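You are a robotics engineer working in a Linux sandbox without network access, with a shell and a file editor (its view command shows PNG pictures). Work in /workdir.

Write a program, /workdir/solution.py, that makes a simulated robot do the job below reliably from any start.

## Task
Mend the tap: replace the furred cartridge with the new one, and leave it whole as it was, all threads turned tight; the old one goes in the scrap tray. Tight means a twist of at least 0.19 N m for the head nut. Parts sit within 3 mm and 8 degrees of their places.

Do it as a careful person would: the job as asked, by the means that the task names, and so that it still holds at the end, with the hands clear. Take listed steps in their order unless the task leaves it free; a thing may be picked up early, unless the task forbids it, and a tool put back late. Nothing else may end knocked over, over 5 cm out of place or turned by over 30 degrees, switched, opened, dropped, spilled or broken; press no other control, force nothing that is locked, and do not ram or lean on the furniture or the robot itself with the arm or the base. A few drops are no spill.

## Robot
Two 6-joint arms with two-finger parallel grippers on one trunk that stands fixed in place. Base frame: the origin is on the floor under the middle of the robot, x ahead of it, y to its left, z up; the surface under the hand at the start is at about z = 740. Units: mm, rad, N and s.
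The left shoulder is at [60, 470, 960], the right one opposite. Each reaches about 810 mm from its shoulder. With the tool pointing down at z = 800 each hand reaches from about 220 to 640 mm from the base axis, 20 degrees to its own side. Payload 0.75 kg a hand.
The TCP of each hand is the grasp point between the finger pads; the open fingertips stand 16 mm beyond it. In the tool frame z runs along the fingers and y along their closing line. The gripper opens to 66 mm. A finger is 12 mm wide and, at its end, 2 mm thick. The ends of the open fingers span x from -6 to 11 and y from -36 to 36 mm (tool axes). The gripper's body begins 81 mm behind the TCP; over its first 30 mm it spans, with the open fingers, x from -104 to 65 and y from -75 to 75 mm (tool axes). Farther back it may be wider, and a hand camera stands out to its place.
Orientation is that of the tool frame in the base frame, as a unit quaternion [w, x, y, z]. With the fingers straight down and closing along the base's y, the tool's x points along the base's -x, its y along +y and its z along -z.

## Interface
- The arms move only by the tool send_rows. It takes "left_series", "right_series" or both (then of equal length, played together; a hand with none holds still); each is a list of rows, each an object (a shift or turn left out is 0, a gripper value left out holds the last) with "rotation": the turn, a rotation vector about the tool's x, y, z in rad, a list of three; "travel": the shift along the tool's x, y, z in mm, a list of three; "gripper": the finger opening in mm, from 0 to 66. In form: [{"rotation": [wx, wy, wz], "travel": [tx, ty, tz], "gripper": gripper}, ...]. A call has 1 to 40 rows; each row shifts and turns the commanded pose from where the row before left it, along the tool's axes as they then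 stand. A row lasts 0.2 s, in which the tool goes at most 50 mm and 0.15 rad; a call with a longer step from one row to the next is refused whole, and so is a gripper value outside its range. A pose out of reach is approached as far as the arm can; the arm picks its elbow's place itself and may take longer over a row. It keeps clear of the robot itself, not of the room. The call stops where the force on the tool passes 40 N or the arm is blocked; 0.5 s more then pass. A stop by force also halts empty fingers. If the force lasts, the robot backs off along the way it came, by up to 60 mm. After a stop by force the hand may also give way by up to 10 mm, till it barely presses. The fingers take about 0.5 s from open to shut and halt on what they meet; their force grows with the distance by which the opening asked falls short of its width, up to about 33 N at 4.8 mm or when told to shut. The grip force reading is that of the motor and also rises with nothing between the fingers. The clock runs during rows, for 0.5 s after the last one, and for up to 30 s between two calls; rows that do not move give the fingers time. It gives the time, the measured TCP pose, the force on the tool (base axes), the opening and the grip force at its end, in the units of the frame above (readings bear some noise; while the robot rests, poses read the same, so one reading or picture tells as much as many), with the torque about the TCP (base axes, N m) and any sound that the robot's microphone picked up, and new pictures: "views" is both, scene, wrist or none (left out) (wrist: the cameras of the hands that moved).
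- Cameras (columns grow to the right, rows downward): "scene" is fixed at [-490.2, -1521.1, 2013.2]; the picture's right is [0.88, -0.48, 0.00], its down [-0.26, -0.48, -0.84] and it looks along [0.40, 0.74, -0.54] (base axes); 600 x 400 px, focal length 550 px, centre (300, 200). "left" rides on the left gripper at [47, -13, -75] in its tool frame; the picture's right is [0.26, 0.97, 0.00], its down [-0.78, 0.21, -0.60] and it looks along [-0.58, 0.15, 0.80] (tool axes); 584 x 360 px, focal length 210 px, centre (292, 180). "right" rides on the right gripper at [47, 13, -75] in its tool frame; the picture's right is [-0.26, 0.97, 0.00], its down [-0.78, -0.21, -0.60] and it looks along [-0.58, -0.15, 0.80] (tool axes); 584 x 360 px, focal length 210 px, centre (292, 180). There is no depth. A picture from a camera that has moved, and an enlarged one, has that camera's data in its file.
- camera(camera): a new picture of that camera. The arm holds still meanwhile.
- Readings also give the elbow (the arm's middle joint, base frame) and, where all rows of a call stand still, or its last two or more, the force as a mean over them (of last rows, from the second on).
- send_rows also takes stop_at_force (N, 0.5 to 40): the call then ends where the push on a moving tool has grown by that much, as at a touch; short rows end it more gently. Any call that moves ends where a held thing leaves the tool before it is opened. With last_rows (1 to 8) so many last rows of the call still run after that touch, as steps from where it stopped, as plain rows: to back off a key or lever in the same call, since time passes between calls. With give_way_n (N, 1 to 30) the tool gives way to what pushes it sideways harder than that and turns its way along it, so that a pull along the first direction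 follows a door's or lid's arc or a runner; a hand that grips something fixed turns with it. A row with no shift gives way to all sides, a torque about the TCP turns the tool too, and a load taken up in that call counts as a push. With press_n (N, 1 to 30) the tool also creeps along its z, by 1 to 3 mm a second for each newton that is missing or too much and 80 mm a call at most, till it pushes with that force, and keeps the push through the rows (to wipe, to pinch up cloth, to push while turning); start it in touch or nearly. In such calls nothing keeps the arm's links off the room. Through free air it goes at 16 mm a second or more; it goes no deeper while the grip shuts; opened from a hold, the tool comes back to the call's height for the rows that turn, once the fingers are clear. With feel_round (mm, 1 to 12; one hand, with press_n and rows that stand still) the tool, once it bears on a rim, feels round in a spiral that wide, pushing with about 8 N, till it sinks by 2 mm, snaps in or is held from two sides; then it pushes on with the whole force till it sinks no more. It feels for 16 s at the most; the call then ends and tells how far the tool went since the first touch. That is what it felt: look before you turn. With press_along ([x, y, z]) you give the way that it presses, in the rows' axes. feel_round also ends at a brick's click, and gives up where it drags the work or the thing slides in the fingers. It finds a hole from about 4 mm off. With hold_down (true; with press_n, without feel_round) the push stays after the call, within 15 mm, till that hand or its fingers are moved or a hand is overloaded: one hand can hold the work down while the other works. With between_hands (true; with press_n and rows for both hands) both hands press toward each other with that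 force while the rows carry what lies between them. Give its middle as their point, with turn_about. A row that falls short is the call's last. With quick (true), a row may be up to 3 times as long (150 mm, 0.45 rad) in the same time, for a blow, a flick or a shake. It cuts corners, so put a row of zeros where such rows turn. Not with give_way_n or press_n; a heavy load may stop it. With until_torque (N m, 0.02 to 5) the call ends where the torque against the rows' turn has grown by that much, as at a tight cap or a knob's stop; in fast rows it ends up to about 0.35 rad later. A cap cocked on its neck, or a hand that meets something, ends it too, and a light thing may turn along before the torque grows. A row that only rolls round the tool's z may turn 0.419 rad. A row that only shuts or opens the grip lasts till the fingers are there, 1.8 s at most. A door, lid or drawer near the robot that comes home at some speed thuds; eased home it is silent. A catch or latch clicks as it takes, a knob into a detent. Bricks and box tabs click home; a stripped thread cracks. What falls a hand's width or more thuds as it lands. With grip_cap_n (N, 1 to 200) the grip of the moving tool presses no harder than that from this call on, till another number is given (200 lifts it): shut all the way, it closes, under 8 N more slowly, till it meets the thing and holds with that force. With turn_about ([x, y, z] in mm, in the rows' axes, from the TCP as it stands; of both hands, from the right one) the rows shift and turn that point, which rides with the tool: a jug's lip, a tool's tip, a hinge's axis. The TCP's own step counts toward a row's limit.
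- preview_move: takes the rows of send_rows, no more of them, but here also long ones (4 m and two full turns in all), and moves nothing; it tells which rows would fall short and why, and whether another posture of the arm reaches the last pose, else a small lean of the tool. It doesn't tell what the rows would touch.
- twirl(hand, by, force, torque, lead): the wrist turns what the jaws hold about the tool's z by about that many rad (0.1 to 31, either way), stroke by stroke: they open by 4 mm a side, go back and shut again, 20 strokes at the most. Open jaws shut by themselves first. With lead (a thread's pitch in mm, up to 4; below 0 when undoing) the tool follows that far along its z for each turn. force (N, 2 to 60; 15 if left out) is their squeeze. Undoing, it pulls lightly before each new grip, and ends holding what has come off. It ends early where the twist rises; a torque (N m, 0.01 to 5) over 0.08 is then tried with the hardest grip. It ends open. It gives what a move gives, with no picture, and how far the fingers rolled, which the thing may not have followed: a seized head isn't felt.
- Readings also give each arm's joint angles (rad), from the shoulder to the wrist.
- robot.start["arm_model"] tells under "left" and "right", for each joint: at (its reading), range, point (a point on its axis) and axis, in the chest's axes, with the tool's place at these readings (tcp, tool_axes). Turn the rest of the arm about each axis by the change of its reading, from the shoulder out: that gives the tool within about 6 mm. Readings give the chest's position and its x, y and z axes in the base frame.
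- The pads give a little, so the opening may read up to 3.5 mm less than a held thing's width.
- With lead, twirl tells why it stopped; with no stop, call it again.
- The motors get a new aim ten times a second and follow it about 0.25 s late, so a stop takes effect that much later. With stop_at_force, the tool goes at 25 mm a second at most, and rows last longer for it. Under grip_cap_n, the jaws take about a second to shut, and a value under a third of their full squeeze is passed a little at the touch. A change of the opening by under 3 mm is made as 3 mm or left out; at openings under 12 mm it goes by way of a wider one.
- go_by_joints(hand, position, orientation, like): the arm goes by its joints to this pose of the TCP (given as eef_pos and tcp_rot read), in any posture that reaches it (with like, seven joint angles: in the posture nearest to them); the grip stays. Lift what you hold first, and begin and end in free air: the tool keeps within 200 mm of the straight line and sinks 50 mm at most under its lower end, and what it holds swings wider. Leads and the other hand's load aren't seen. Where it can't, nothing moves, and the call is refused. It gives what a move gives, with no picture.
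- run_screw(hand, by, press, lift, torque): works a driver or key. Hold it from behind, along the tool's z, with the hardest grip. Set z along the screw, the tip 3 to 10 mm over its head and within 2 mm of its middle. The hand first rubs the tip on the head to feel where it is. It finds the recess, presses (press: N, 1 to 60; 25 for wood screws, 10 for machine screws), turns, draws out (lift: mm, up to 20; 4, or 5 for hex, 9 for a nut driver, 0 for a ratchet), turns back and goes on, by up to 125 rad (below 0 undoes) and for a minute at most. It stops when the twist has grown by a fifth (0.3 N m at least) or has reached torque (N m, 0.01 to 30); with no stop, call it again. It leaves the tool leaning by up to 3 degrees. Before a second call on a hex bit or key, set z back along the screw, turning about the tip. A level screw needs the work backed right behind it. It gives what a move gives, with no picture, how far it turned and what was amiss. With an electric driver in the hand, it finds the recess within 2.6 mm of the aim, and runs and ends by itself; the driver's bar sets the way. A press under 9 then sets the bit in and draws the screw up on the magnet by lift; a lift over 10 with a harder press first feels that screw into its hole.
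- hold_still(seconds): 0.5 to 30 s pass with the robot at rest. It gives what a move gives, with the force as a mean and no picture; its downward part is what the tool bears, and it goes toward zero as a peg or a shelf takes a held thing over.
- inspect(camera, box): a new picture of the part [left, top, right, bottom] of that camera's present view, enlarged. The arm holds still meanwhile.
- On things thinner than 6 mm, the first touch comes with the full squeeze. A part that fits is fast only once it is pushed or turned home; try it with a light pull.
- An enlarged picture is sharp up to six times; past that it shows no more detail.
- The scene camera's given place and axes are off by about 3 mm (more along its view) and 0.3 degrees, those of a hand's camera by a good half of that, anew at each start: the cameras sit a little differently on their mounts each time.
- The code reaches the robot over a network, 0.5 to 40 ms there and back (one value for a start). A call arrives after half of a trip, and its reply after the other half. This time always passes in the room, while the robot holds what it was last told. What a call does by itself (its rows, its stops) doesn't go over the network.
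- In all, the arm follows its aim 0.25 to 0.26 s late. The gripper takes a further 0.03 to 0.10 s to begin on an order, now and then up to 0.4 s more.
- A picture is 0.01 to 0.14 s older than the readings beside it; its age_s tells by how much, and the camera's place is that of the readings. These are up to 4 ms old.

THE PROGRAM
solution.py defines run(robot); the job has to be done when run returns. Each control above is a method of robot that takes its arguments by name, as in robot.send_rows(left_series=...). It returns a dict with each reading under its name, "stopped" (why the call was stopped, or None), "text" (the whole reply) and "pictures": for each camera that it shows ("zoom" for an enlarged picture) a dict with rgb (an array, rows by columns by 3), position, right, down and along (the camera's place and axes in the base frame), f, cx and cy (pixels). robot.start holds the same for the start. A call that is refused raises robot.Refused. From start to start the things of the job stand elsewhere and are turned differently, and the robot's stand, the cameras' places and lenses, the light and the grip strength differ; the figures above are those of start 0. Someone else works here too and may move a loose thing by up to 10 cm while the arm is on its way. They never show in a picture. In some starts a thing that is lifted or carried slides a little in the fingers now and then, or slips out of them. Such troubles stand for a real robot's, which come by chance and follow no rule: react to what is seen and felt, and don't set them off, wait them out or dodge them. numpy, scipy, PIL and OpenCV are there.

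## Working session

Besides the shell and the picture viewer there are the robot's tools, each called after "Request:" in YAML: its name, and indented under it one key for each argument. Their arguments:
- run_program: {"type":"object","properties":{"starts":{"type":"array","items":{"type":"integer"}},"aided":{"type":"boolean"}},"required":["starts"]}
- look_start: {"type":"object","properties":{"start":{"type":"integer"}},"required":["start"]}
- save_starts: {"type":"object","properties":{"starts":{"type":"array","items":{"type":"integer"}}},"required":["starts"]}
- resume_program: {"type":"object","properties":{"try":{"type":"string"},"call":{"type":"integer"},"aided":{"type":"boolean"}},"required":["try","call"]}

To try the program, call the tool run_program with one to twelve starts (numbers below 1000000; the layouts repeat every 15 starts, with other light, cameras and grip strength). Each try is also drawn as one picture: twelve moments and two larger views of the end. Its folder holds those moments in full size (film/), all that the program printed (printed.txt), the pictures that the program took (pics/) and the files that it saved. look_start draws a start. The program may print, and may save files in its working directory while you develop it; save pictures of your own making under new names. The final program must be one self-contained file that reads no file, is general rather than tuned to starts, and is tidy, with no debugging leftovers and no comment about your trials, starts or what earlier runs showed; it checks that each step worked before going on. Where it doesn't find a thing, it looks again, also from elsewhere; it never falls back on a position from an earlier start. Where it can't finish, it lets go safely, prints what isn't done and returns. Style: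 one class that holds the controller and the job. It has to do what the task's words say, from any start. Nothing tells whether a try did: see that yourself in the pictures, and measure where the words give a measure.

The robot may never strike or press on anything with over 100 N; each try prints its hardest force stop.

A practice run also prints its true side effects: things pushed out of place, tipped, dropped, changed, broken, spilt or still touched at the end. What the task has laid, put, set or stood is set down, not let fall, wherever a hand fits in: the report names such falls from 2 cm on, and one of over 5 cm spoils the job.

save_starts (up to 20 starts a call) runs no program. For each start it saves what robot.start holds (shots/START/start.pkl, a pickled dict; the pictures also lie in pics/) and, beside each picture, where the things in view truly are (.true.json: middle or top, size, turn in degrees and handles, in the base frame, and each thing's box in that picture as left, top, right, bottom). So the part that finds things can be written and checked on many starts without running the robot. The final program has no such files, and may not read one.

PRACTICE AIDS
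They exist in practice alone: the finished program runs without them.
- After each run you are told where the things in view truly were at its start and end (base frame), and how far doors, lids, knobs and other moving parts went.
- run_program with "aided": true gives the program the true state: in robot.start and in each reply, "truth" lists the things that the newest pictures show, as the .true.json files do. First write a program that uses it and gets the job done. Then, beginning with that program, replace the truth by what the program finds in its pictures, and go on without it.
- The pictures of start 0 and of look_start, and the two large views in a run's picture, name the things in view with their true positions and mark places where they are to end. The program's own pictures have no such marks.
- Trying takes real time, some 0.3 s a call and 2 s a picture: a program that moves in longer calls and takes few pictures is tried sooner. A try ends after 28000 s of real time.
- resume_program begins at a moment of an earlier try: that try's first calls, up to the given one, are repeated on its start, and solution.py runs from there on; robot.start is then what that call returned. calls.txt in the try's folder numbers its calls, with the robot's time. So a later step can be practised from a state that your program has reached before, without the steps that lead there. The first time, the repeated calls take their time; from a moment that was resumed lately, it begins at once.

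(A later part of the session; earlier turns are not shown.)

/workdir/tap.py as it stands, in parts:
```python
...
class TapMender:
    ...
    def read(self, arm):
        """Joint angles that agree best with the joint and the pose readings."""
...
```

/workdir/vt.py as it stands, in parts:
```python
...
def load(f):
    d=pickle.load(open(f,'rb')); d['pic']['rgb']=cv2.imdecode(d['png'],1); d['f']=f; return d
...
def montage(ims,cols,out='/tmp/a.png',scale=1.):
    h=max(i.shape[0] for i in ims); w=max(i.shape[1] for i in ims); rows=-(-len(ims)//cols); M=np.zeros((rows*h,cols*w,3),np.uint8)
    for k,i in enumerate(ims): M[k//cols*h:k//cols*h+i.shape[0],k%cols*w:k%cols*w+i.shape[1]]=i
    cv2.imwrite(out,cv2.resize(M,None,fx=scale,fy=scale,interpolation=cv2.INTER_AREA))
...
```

```bash
cd /workdir && cat job.py dbg.py solution.py vt.py
```

```text
    # ------------------------------------------------------------ handling

    def close_on(self, arm, part):
        self.relax(arm)
        self.grip(arm, 0)
        if abs(arm.gap - part.gap) > 2.5:
            self.grip(arm, min(part.gap + 22, 64))
            raise Trouble("the fingers have not caught the %s" % part.name)
        local = inverse(self.pose(arm)) @ part.pose
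        local[1, 3] = 0
        arm.hold = SimpleNamespace(part=part, local=stand(local[:3, 3], unit(local[:3, 2] * [1, 0, 1])), gap=arm.gap)
        self.put(part, part.pose, False)

    def rise(self, arm, by, step=6.):
        pose = self.pose(arm)
        self.move(arm, nudged(pose, UP * min(by, CARRY_Z - pose[2, 3])), step)

    def let_go(self, arm, foot=None):
        """Opens the fingers on a part that stands on something, and draws them clear of it."""
        self.relax(arm)
        part, local, arm.hold = arm.hold.part, arm.hold.local, None
        self.put(part, stand((self.pose(arm) @ local)[:3, 3] * [1, 1, 0] if foot is None else foot, UP))
        self.grip(arm, min(part.gap + 20, 64))
        self.rise(arm, part.pose[2, 3] + self.size(part)[0] + 40 - self.pose(arm)[2, 3], 8.)

    def approach(self, arm, part, local=PAD):
        """Brings the open hand over a standing part and looks where that is; returns heading and lean for the grip."""
        opening = min(part.gap + 22, 64)
        self.make_way(arm)
        for _ in range(5):
            if not part.placed:
                self.search(arm, part)
            place = part.pose[:3, 3].copy()
            lean = max(arm.lean, self.lean_for(arm, place))
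            heading = self.heading_for(arm, place + UP * part.grip, lean, local, opening, part)
            self.travel(arm, tool_frame(place + UP * (self.size(part)[0] + 28), heading, lean, local), 15.)
            self.grip(arm, opening)
            if self.locate(arm, part) and np.linalg.norm(part.pose[:3, 3] - place) < 10:
                return heading, lean
        raise Trouble("the %s is not where it was seen" % part.name)

    def search(self, arm, part):
        raise Trouble("the %s is not found" % part.name)

    def take(self, arm, part):
        heading, lean = self.approach(arm, part)
        self.move(arm, tool_frame(apply(part.pose, UP * part.grip), heading, lean, PAD), 8., .8)
        self.close_on(arm, part)
        self.rise(arm, 80)

    def take_ring(self, arm):
        """Feels for the ring's top, so that the fingertips take the ring and not what lies under it."""
        ring, tip = self.ring, np.array([3.5 + 8 * arm.lean, 0, 16])
        heading, lean = self.approach(arm, ring, tip)
        top = tool_frame(apply(ring.pose, UP * 9.5), heading, lean, tip)
        self.move(arm, nudged(top, UP * 10), 8., 1.)
        self.grip(arm, 18)
        touch = self.lower(arm, top, step=2.)
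        self.relax(arm)
        self.move(arm, nudged(top, UP * (touch + 3)))
        self.grip(arm, 42)
        self.move(arm, nudged(top, UP * (touch - 6)), 3.)
        self.settle(arm, nudged(top, UP * (touch - 6)), .7, 1.)
        self.close_on(arm, ring)
        self.old.rider = self.new.rider = None
        self.rise(arm, 80)

    @staticmethod
    def upright_lean(hold):
        return np.arctan2(-hold.local[0, 2], -hold.local[2, 2])

    def holding(self, arm, point, heading):
        """The tool pose at which the held part stands upright on the point."""
        return tool_frame(point, heading, self.upright_lean(arm.hold), arm.hold.local[:3, 3])

    def bring(self, arm, point, hover):
        """Carries the held part over the point and looks how it sits in the fingers; returns the heading."""
        hold = arm.hold
        heading = self.heading_for(arm, point, self.upright_lean(hold), hold.local[:3, 3], hold.gap + 20)
        self.travel(arm, self.holding(arm, point + UP * hover, heading), 15.)
        self.check_hold(arm)
        return heading

    def set_down(self, arm, point):
        heading = self.bring(arm, point, 22.)
        self.move(arm, self.holding(arm, point + UP * 12, heading), 8., 2.)
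        self.lower(arm, self.holding(arm, point, heading))
        self.let_go(arm, (self.pose(arm) @ arm.hold.local)[:3, 3] * [1, 1, 0] + UP * point[2])

    def seat(self, arm, point, mouth):
        """Lowers the held part from over the height of the mouth till it rests at the point."""
        hover = mouth + 10 - point[2]
        heading = self.bring(arm, point, hover)
        self.sight(arm)
        for ahead, aside in ((0, 0), (0, 0), (2.5, 0), (-2.5, 0), (0, 2), (0, -2), (5, 0), (-5, 0)):
            aim = point + rotm(UP * heading) @ [ahead, aside, 0]
            self.move(arm, self.holding(arm, aim + UP * hover, heading), 8., .7)
            short = self.lower(arm, self.holding(arm, aim, heading), step=3.5)
            if short < 3.5:
                return
            self.relax(arm)
            self.move(arm, nudged(self.pose(arm), UP * (hover - short)), 6.)
            self.check_hold(arm)
        raise Trouble("the %s does not go into its place" % arm.hold.part.name)

    # ----------------------------------------------------------- the thread

    @staticmethod
    def wound(arm):
        """How far the wrist is turned anticlockwise."""
        return arm.side * arm.q[5]

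    def reach_nut(self):
        arm = min((self.left, self.right), key=lambda each: np.linalg.norm(each.x[15:17]))
        self.make_way(arm)
        bearing = self.bearing(arm, AXIS)
        self.travel(arm, tool_frame(UP * 205, bearing, arm.lean), 15.)
        self.grip(arm, 62)
        self.sight(arm)
        self.move(arm, tool_frame(UP * (self.nut.pose[2, 3] + 24), bearing), 8.)
        return arm

    def leave_nut(self, arm):
        self.shift(arm, turn=-self.wound(arm))
        self.move(arm, tool_frame(UP * 205, self.bearing(arm, AXIS), arm.lean), 8.)

    def start_stroke(self, arm, wound):
        """Takes the nut with the tool upright and the wrist wound that far."""
        self.shift(arm, turn=wound - self.wound(arm))
        self.settle(arm, tool_frame(UP * (self.nut.pose[2, 3] + 24), self.bearing(arm, AXIS) + wound), 1.)
        self.relax(arm)
        self.grip(arm, 0)
        if abs(arm.gap - self.nut.gap) > 2.5:
            raise Trouble("the fingers have not caught the nut")

    def end_stroke(self, arm, turned):
        self.put(self.nut, stand(UP * np.clip(self.nut.pose[2, 3] + turned * LEAD, 110, 117.5), UP))
        self.relax(arm)
        self.grip(arm, 60)

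    def comes_free(self, arm):
        """Tries with a growing pull whether the gripped nut can be lifted."""
        height = self.pose(arm)[2, 3]
        for _ in range(9):
            self.shift(arm, 4.)
            if self.pose(arm)[2, 3] > height + 6 or arm.lift < -16:
                break
        return self.pose(arm)[2, 3] > height + 6

    def unscrew(self):
        arm = self.reach_nut()
        for stroke in range(9):
            self.start_stroke(arm, -2.)
            if stroke == 0:
                self.shift(arm, turn=.7)
            way = 2 - self.wound(arm)
            stopped = self.shift(arm, way * LEAD, way, until_torque=.25)
            self.relax(arm)
            rest = self.pose(arm)
            off = (stopped or stroke >= 4) and self.comes_free(arm)
            if off:
                self.lower(arm, rest, step=2.)
            self.end_stroke(arm, 20. if off else self.wound(arm) + 2)
            if off:
                return self.leave_nut(arm)
        self.leave_nut(arm)
        raise Trouble("the nut does not come off")

    def screw_on(self):
        arm = self.reach_nut()
        for _ in range(10):
            self.start_stroke(arm, 2.)
            self.shift(arm, -4.)
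            twist = 0
            if self.shift(arm, -4 * LEAD, -4., until_torque=.25):
                for _ in range(20):
                    self.shift(arm, turn=-.03)
                    twist = max(twist, arm.twist)
                    if twist > .5:
                        break
            self.end_stroke(arm, self.wound(arm) - 2)
            if twist > .4:
                return self.leave_nut(arm)
        self.leave_nut(arm)
        raise Trouble("the nut does not come tight")

    # ------------------------------------------------------------- the job

    def run(self):
        left, right = self.left, self.right
        self.find_tap()
        self.calibrate(left)
        self.travel(left, tool_frame([-60, 200, 260], self.bearing(left, [0, 180])))
        self.locate_tray(left)
        self.calibrate(right)
        self.take(right, self.cap)
        self.set_down(right, np.array([-70., -135., 0.]))
        self.unscrew()
        self.take(right, self.nut)
        self.set_down(right, np.array([-70., -215., 0.]))
        self.take_ring(right)
        self.seat(right, np.r_[HOLDER, 50], 95.)
        self.let_go(right, np.r_[HOLDER, 50])
        self.new.rider = self.ring
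        self.take(left, self.old)
        self.bring(left, np.r_[self.tray, 4], 70.)
        self.locate_tray(left)
        self.set_down(left, np.r_[self.tray, 4])
        self.take(right, self.new)
        self.seat(right, UP * 86, 120.)
        self.let_go(right, UP * 86)
        self.take(right, self.nut)
        self.seat(right, UP * 117.5, 177.)
        self.let_go(right, UP * 117.5)
        self.screw_on()
        self.take(right, self.cap)
        self.seat(right, UP * 145, 177.)
        self.shift(right, -6., rest=1)
        self.let_go(right, UP * 145)
        self.park(right)
import zlib,pickle,os,sys,json,traceback,numpy as np,cv2
import tap
from tap import *
np.set_printoptions(precision=1,suppress=True,linewidth=200)
TRUE={'cap':'push cap','nut':'head nut','ring':'thrust ring','old cartridge':'furred cartridge','new cartridge':'new cartridge','spring':'return spring'}
def draw(pic,cam,lines,reach=1.):
    im=pic['rgb'][:,:,::-1].copy()
    def dots(P,col):
        for a in project(pic,cam,P):
            if np.abs(a).max()<2000: cv2.circle(im,tuple(np.round(a*16).astype(int)),14,col,-1,cv2.LINE_AA,4)
    for k,P,N in lines:
        if len(P): dots(P,(0,0,255)); dots(find_edges(pic,cam,k,P,N,reach)[0],(0,255,0))
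    return im
class Debug:
    ncall=0; ticks=None; tag='pic'; origin=None; logf=None
    def log(s,*a):
        with open('log.txt','a') as f: print(f'#{s.ncall}',*a,file=f)
    def note(s,*a): print(f'#{s.ncall}',*a); s.log('!!',*a)
    def call(s,control,**kw):
        r=super().call(control,**kw); s.ncall+=1
        if not hasattr(s,'trace'): s.trace=[]
        s.trace.append(dict(n=s.ncall,control=control,kw=kw,r={k:v for k,v in r.items() if k!='pictures'},ql=s.left.q.copy(),qr=s.right.q.copy(),cl=s.left.command.copy(),cr=s.right.command.copy(),xl=s.left.x.copy(),xr=s.right.x.copy(),sl=s.left.sag.copy(),sr=s.right.sag.copy()))
        s.snap()
        if r.get('stopped'): s.log('STOP',r['stopped'][:90])
        for l in r['text'].split('\n'):
            if l.startswith('heard'): s.log(l)
        if control in('inspect','camera'):
            p=list(r['pictures'].values())[0]; s.lastpic=p
            if kw['camera']!='scene':
                arm=getattr(s,kw['camera']); os.makedirs('shots',exist_ok=True); h=arm.hold
                pickle.dump(dict(pic={k:v for k,v in p.items() if k not in('smooth','rgb')},png=cv2.imencode('.png',p['rgb'])[1],cam=true_camera(arm,arm.q),tool=s.pose(arm),gap=arm.gap,arm=arm.name,truth=r.get('truth'),origin=s.origin,tray=s.tray,
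                    hold=h and (h.part.name,h.local),parts={q.name:(q.pose.copy(),q.placed,q.rider and q.rider.name) for q in s.parts}),open(f'shots/{s.ncall:04d}_{s.tag}.pkl','wb'))
                if control=='camera': s.img(p['rgb'][:,:,::-1].copy(),s.tag)
        return r
    def img(s,im,tag):
        os.makedirs('dbg',exist_ok=True); cv2.imwrite(f'dbg/{s.ncall:04d}_{tag}.jpg',im,[1,90])
    def match(s,arm,picture,outlines,pivot,spread,*a,**k):
        r=super().match(arm,picture,outlines,pivot,spread,*a,**k); s.found=r
        view=inverse(r.motion)@true_camera(arm,arm.q); s.img(draw(picture,view,outlines(view[:3,3])),s.tag); return r
    def sight(s,arm,*a):
        tool=s.pose(arm); s.tag='sight'; ok=super().sight(arm,*a); d=between(tool,s.pose(arm)); s.tag='pic'
        (s.log if ok else s.note)(f'sight {arm.name[0]} at {tool[:3,3].round()} ok={ok} good={s.found.good} sup={s.found.support:.0f} shift={d[:3]} rot={np.degrees(d[3:])}'); return ok
    def examine(s,arm,part,pose,*a,**k):
        s.tag=('held_' if arm.hold else 'at_')+part.name[:3]; r=super().examine(arm,part,pose,*a,**k); f=s.found; R=s.pose(arm)[:3,:3] if arm.hold else np.eye(3)
        big=r is None or np.linalg.norm(f.step[:3])>4.5 or np.linalg.norm(f.step[3:])>.1
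        (s.note if big else s.log)(s.tag,'FAIL' if r is None else 'ok',f'step={R.T@f.step[:3]} {np.degrees(R.T@f.step[3:])} share={f.share:.2f} good={f.good} at {(f.motion@pose)[:3,3]} gap={arm.gap}'); s.tag='pic'; return r
    def locate_tray(s,arm):
        old=s.tray; s.tag='tray'; r=super().locate_tray(arm); s.tag='pic'
        (s.note if not r or (old is not None and np.linalg.norm(old-s.tray)>12) else s.log)('tray',r,old,s.tray); return r
    def show(s,arm,tag=''):
        s.log(f"t={s.now['time']:.0f} {tag} {arm.name[0]} p={s.pose(arm)[:3,3]} Fz={arm.lift} Tz={arm.twist} gap={arm.gap} q={arm.q.round(2).tolist()}")
    def follow(s,arm,*a,**k):
        super().follow(arm,*a,**k)
        if s.ticks is not None:
            e=between(s.tgoal,s.pose(arm)); s.ticks.append(f'{e[2]:.0f}({e[0]:.0f},{e[1]:.0f}|{arm.lift:.0f})')
    def lower(s,arm,goal,*a,**k):
        s.ticks=[]; s.tgoal=goal; r=None
        try: r=super().lower(arm,goal,*a,**k); return r
        finally: s.log('lower',' '.join(s.ticks[-6:]),'->',r and np.round(r,1)); s.ticks=None
    def close_on(s,arm,part,*a):
        try: super().close_on(arm,part,*a)
        finally: s.show(arm,'close '+part.name)
    def let_go(s,arm,*a,**k):
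        s.show(arm,'let go '+arm.hold.part.name); super().let_go(arm,*a,**k)
    def end_stroke(s,arm,*a):
        s.show(arm,'stroke'); super().end_stroke(arm,*a)
    def snap(s):
        s.trace[-1]['state']=zlib.compress(pickle.dumps({k:v for k,v in s.__dict__.items() if k not in('robot','trace','lastpic','now','ticks')}),1)
    def dump(s): pickle.dump(dict(trace=getattr(s,'trace',[]),left=s.left,right=s.right,start=s.robot.start),open('trace.pkl','wb'))
    @classmethod
    def resume(c,robot,run,n):
        d=pickle.load(open(f'/workdir/runs/{run}/trace.pkl','rb')); s=c.__new__(c); t=[t for t in d['trace'] if t['n']==n][0]
        now={}
        for u in d['trace']:
            if u['n']<=n: now.update(u['r'])
        now.update(robot.start); s.now=now; s.robot=robot; s.__dict__.update(pickle.loads(zlib.decompress(t['state']))); robot.start=d['start']
        return s
    def truth(s,name):
        for t in s.now.get('truth') or []:
            if t['name']==TRUE.get(name,name): return t
def brief(e):
    tb=[f.name for f in traceback.extract_tb(e.__traceback__) if f.filename.endswith('tap.py')]
    return f'{type(e).__name__}: {e} in {">".join(tb)}'
import sys,os; sys.path.insert(0,'/workdir')
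from dbg import *
class J(Debug,TapMender): pass
def run(robot):
    s=J(robot)
    t=s.truth('cap'); s.origin=t and np.array(t['centre'])*[1,1,0]+[0,0,740]
    try: s.run(); print('DONE',s.ncall)
    except Exception as e:
        s.note(brief(e)); s.log(traceback.format_exc()); s.tag='fail'
        try:
            for a in(s.left,s.right):
                if s.pose(a)[2,3]<290: s.whole_view(a)
            if isinstance(e,Dropped) or 'not found' in str(e):
                a=s.right if s.pose(s.right)[2,3]<290 else s.left; s.grip(a,66); s.tag='survey'
                for x,y in((-60,-150),(-60,0)) if a is s.right else ((-60,50),(-60,200)):
                    s.travel(a,tool_frame([x,y,260],s.bearing(a,[x,y]),s.lean_for(a,np.array([x,y]))+.1*0)); s.whole_view(a)
        except Exception as e: s.note(brief(e))
    finally: s.dump()
import glob,pickle,sys,time,re
exec(open('/workdir/geo.py').read()+open('/workdir/vis.py').read())
np.set_printoptions(precision=1,suppress=True,linewidth=200)
def load(f):
    d=pickle.load(open(f,'rb')); d['pic']['rgb']=cv2.imdecode(d['png'],1); d['f']=f; return d
def draw(pic,cam,lines,reach=1.,scale=1):
    im=cv2.resize(pic['rgb'][:,:,::-1].copy(),None,fx=scale,fy=scale,interpolation=cv2.INTER_CUBIC)
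    def dots(P,col):
        for a in project(pic,cam,P):
            if np.abs(a).max()<2000: cv2.circle(im,tuple(np.round(((a+.5)*scale-.5)*16).astype(int)),16,col,-1,cv2.LINE_AA,4)
    for k,P,N in lines:
        if len(P): dots(P,(0,0,255)); dots(find_edges(pic,cam,k,P,N,reach)[0],(0,255,0))
    return im
def montage(ims,cols,out='/tmp/a.png',scale=1.):
    h=max(i.shape[0] for i in ims); w=max(i.shape[1] for i in ims); rows=-(-len(ims)//cols); M=np.zeros((rows*h,cols*w,3),np.uint8)
    for k,i in enumerate(ims): M[k//cols*h:k//cols*h+i.shape[0],k%cols*w:k%cols*w+i.shape[1]]=i
    cv2.imwrite(out,cv2.resize(M,None,fx=scale,fy=scale,interpolation=cv2.INTER_AREA))
def label(im,t):
    cv2.rectangle(im,(0,0),(9*len(t),16),(0,0,0),-1); cv2.putText(im,t,(2,12),0,.45,(0,255,255),1); return im
```

```bash
cd /workdir && ls runs | tail -16 && cat runs/024_start19/log.txt | cut -c1-190 | grep -v "^#[0-9]* sight" | head -90; for r in runs/023_* runs/024_*; do echo $r $(grep heard $r/log.txt | tr '\n' ' ' | cut -c1-150); done
```

```text
022_start8
022_start9
023_start13
023_start14
023_start2
023_start7
024_start15
024_start16
024_start18
024_start19
024_start20
024_start21
024_start24
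024_start25
024_start27
024_start29
#17 tray True None [ 22.5 200. ]
#36 at_cap ok step=[-0.2 -0.   0.1] [ 0.1  0.2 -0. ] share=0.93 good=89 at [ -0.2  -0.  145.1] gap=59.0
#55 t=77 close cap r p=[  2.1   3.2 169. ] Fz=-0.1 Tz=-0.01 gap=36.4 q=[0.89, 0.74, 0.94, 0.01, 1.46, 0.01]
#56 heard: pop
#59 held_cap ok step=[-0.1 -0.3 -0.3] [ 0.  -0.1 -0. ] share=0.94 good=93 at [ -70.6 -134.9   23.4] gap=36.4
#66 lower 6(-1,-1|3) 4(0,-1|3) 0(-0,-1|3) -0(1,1|6) -1(1,1|12) -> -0.6
#66 t=92 let go cap r p=[ -65.2 -133.2   23.1] Fz=11.9 Tz=-0.08 gap=36.4 q=[0.83, 0.53, 1.9, -0.04, 0.72, 0.82]
#84 t=124 stroke r p=[ -1.    0.9 135.6] Fz=-0.6 Tz=-0.01 gap=41.3 q=[0.89, 0.8, 0.94, 0.01, 1.46, -2.0]
#95 t=139 stroke r p=[ -0.7   0.7 136.6] Fz=0.2 Tz=-0.01 gap=42.9 q=[0.89, 0.79, 0.95, 0.02, 1.44, -1.99]
#104 t=154 stroke r p=[ -0.7   0.8 139.6] Fz=-2.1 Tz=0.13 gap=42.9 q=[0.89, 0.79, 0.94, 0.01, 1.45, -1.98]
#112 t=168 stroke r p=[ -0.8   0.8 141.2] Fz=0.1 Tz=0.13 gap=41.3 q=[0.89, 0.79, 0.94, 0.01, 1.46, -1.98]
#130 lower 3(-0,-1|1) 2(-0,-1|-2) 2(-0,-1|1) 1(-0,-1|-1) 0(0,0|2) -0(0,-0|10) -> -0.0
#130 t=190 stroke r p=[ -0.1   0.7 143.2] Fz=9.6 Tz=-0.02 gap=42.9 q=[0.89, 0.79, 0.93, 0.01, 1.47, -1.99]
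#138 at_nut ok step=[-0.5 -0.7  1.2] [-0.7  0.5  0. ] share=0.50 good=79 at [ -0.5  -0.7 118.7] gap=64.0
#141 t=206 close nut r p=[  1.    1.8 143.9] Fz=1.0 Tz=0.04 gap=43.2 q=[0.89, 0.75, 1.02, 0.01, 1.37, 0.01]
#145 held_nut ok step=[-0.5 -0.1  1.9] [ 0.4 -0.1 -0. ] share=0.47 good=80 at [ -74.  -215.4   19.8] gap=43.2
#152 lower 11(0,2|2) 6(-2,1|2) 3(-2,0|2) -0(-1,0|2) -1(-1,1|12) -> -0.7
#152 t=223 let go nut r p=[ -70.1 -213.    26.4] Fz=11.8 Tz=-0.12 gap=43.2 q=[0.66, 0.39, 2.16, 0.02, 0.57, 0.02]
#161 at_rin ok step=[-0.2 -0.4  0.4] [ 0.1 -0.1  0. ] share=0.67 good=52 at [ -0.2  -0.4 132.4] gap=51.2
#173 lower 5(-0,-1|3) 3(-0,-1|3) 2(-0,-1|3) 1(0,-0|3) 1(0,-0|7) 1(1,0|9) -> 1.2
#180 t=252 close ring r p=[  2.7   2.4 152.3] Fz=0.8 Tz=-0.01 gap=28.6 q=[0.89, 0.75, 0.99, 0.01, 1.4, 0.01]
#184 held_rin ok step=[-0.9 -0.2  0.4] [-0.  -0.1 -0. ] share=0.68 good=36 at [  49.5 -135.9  103.7] gap=28.6
#203 lower 13(-0,1|3) 9(-1,0|2) 7(-1,-0|3) 3(-0,0|3) -0(-1,0|4) -0(-0,0|9) -> -0.4
#203 t=274 let go ring r p=[  50.9 -131.8   69.8] Fz=8.7 Tz=-0.06 gap=28.6 q=[0.63, 0.65, 1.46, 0.04, 1.03, -0.51]
#212 at_old ok step=[-0.1  0.5  0.3] [0.5 0.1 0. ] share=0.53 good=77 at [-0.1  0.5 86.3] gap=29.9
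#220 t=300 close old cartridge l p=[  0.9  -1.4 165.7] Fz=-0.1 Tz=0.03 gap=7.8 q=[0.99, 0.78, 0.9, 0.01, 1.15, -0.02]
#224 held_old ok step=[ 1.2 -0.3  0.4] [-0.4 -3.   0.1] share=0.73 good=68 at [ 23.4 200.5  72.8] gap=7.8
#225 tray True [ 22.5 200. ] [ 27.5 197.5]
#227 held_old ok step=[ 0.3 -0.1 -0.5] [-0.2 -0.2  0. ] share=0.73 good=72 at [ 26.6 196.4  28.1] gap=7.8
#234 lower 7(-2,1|1) 5(-1,0|2) 3(-1,0|2) 0(-1,-0|3) 0(-0,-1|7) 0(1,-2|11) -> 0.3
#234 t=315 let go old cartridge l p=[ 31.2 193.3  84. ] Fz=11.0 Tz=0.0 gap=7.8 q=[0.71, 0.48, 1.74, 0.02, 0.65, -0.02]
#244 at_new ok step=[-1.7 -0.3  0.5] [ 0.1  0.8 -0. ] share=0.60 good=92 at [  48.3 -135.3    4.5] gap=29.6
#247 t=336 close new cartridge r p=[  50.1 -133.5   81.9] Fz=-0.3 Tz=0.01 gap=7.8 q=[0.63, 0.62, 1.46, 0.04, 1.06, -0.51]
#252 held_new ok step=[ 0.3  0.3 -0.9] [ 0.5 -1.6 -0. ] share=0.47 good=71 at [  2.7  -0.1 128.4] gap=7.8
#285 lower 14(0,-1|2) 12(0,-0|2) 7(-0,-1|3) 4(-0,-0|2) 2(-0,-0|6) 2(-0,-0|12) -> 1.7
#285 t=370 let go new cartridge r p=[  1.1   1.7 164.2] Fz=12.0 Tz=0.01 gap=7.8 q=[0.89, 0.75, 0.93, 0.01, 1.48, 0.01]
#292 at_nut ok step=[-1.3 -0.3  0.2] [-0.9  0.5  0. ] share=0.72 good=93 at [ -72.8 -214.6    0.2] gap=63.7
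#297 t=388 close nut r p=[ -71.8 -212.4   27. ] Fz=0.1 Tz=0.01 gap=43.2 q=[0.67, 0.39, 2.15, 0.01, 0.59, 0.02]
#301 held_nut ok step=[ 0.5 -0.1  0.8] [ 0.   0.2 -0. ] share=0.43 good=75 at [ -1.2  -1.2 179.7] gap=43.2
#337 lower 14(-0,0|2) 9(-1,-1|1) 7(-0,0|2) 4(0,0|2) 1(0,-0|5) 1(0,-0|12) -> 0.9
#337 t=426 let go nut r p=[  1.6   1.6 146. ] Fz=11.5 Tz=-0.04 gap=43.2 q=[0.89, 0.72, 1.05, 0.01, 1.33, 0.02]
#358 t=451 stroke r p=[  0.9  -0.4 140.5] Fz=4.2 Tz=0.11 gap=42.9 q=[0.89, 0.79, 0.94, 0.01, 1.46, 2.01]
#368 t=466 stroke r p=[  1.2  -0.9 138.2] Fz=2.3 Tz=0.13 gap=41.3 q=[0.89, 0.79, 0.96, 0.01, 1.44, 1.99]
#378 t=481 stroke r p=[  1.3  -1.3 135.8] Fz=-0.4 Tz=0.09 gap=42.9 q=[0.89, 0.78, 0.98, 0.0, 1.42, 2.0]
#390 t=498 stroke r p=[ -0.4   0.7 134.4] Fz=-0.6 Tz=0.1 gap=41.6 q=[0.89, 0.78, 0.99, 0.01, 1.4, 2.0]
#400 STOP stopped in row 14 (right hand): the torque grew by the amount asked; the commanded pose is
#403 t=515 stroke r p=[ -0.7   0.5 133.1] Fz=0.6 Tz=0.61 gap=41.3 q=[0.89, 0.79, 0.98, 0.01, 1.41, 0.98]
#412 at_cap ok step=[ 0.5  1.1 -0.2] [-0.1  0.1  0. ] share=0.94 good=93 at [ -68.4 -132.5   -0.2] gap=60.3
#416 t=535 close cap r p=[ -66.6 -131.7   22.8] Fz=0.2 Tz=-0.04 gap=36.4 q=[0.83, 0.53, 1.89, -0.04, 0.73, 0.82]
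#421 held_cap ok step=[-0.1 -0.   0.2] [-0.2 -0.2  0. ] share=0.72 good=90 at [ -0.1  -0.8 185.9] gap=36.4
#440 lower 13(0,0|2) 9(0,0|3) 7(-0,-0|3) 3(0,-0|2) 1(0,-0|5) 1(1,0|8) -> 1.0
#441 heard: snap
#441 t=560 let go cap r p=[  1.5   1.1 168. ] Fz=14.1 Tz=0.05 gap=36.1 q=[0.89, 0.72, 0.97, 0.01, 1.43, 0.02]
runs/023_start13 #40 heard: pop
runs/023_start14 #45 heard: pop #423 heard: snap
runs/023_start2 #43 heard: pop #466 heard: snap
runs/023_start7 #41 heard: pop #423 heard: snap
runs/024_start15 #42 heard: pop #443 heard: snap
runs/024_start16 #44 heard: pop
runs/024_start18 #41 heard: pop #468 heard: snap
runs/024_start19 #56 heard: pop #441 heard: snap
runs/024_start20 #40 heard: pop
runs/024_start21 #42 heard: pop #497 heard: snap
runs/024_start24 #40 heard: pop #427 heard: snap
runs/024_start25 #53 heard: pop #516 heard: snap
runs/024_start27 #43 heard: pop #456 heard: snap
runs/024_start29 #40 heard: pop
```

```bash
cd /workdir && cat > /tmp/a.py <<'E'
exec(open('/workdir/vt.py').read())
fs=[f for r in('024_start19','024_start21','024_start25') for f in sorted(glob.glob(f'runs/{r}/shots/*at_nut*'))+sorted(glob.glob(f'runs/{r}/shots/*held_nut*'))[:1]]
ims=[load(f)['pic']['rgb'][:,:,::-1].copy() for f in fs]
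montage(ims[:9],3,scale=.75)
print(load(fs[0])['truth'])
E
python3 /tmp/a.py
```

```text
[{'name': 'new cartridge', 'centre': [446.0, -175.0, 789.0], 'size': [31.0, 31.0, 91.0], 'yaw': -90.0, 'tilt': 0, 'foot_top_z': [744.0, 835.0]}, {'name': 'return spring', 'centre': [396.0, -40.0, 903.0], 'size': [19.0, 18.0, 22.0], 'yaw': -37.0, 'tilt': 0, 'foot_top_z': [892.0, 914.0]}, {'name': 'head nut', 'centre': [396.0, -40.0, 879.0], 'size': [44.0, 42.0, 43.0], 'yaw': -37.0, 'tilt': 0, 'foot_top_z': [858.0, 901.0]}, {'name': 'push cap', 'centre': [327.0, -174.0, 758.0], 'size': [39.0, 39.0, 37.0], 'yaw': -138.0, 'tilt': 0, 'foot_top_z': [740.0, 777.0]}, {'name': 'furred cartridge', 'centre': [396.0, -40.0, 871.0], 'size': [31.0, 31.0, 91.0], 'yaw': -90.0, 'tilt': 0, 'foot_top_z': [826.0, 917.0]}, {'name': 'scrap', 'top': [414.0, 162.0, 744.0], 'size': [134.0, 104.0], 'yaw': -109.0}, {'name': 'leaflet', 'centre': [619.0, -127.0, 873.0], 'size': [420.0, 193.0, 265.0], 'yaw': -88.0, 'tilt': 0, 'foot_top_z': [740.0, 1005.0]}, {'name': 'scrap tray', 'centre': [414.0, 162.0, 755.0], 'size': [140.0, 110.0, 30.0], 'yaw': -109.0, 'tilt': 0, 'foot_top_z': [740.0, 770.0]}, {'name': 'blue connector', 'centre': [398.0, -424.0, 748.0], 'size': [17.0, 17.0, 58.0], 'yaw': -90.0, 'tilt': 90, 'foot_top_z': [740.0, 757.0]}]
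```

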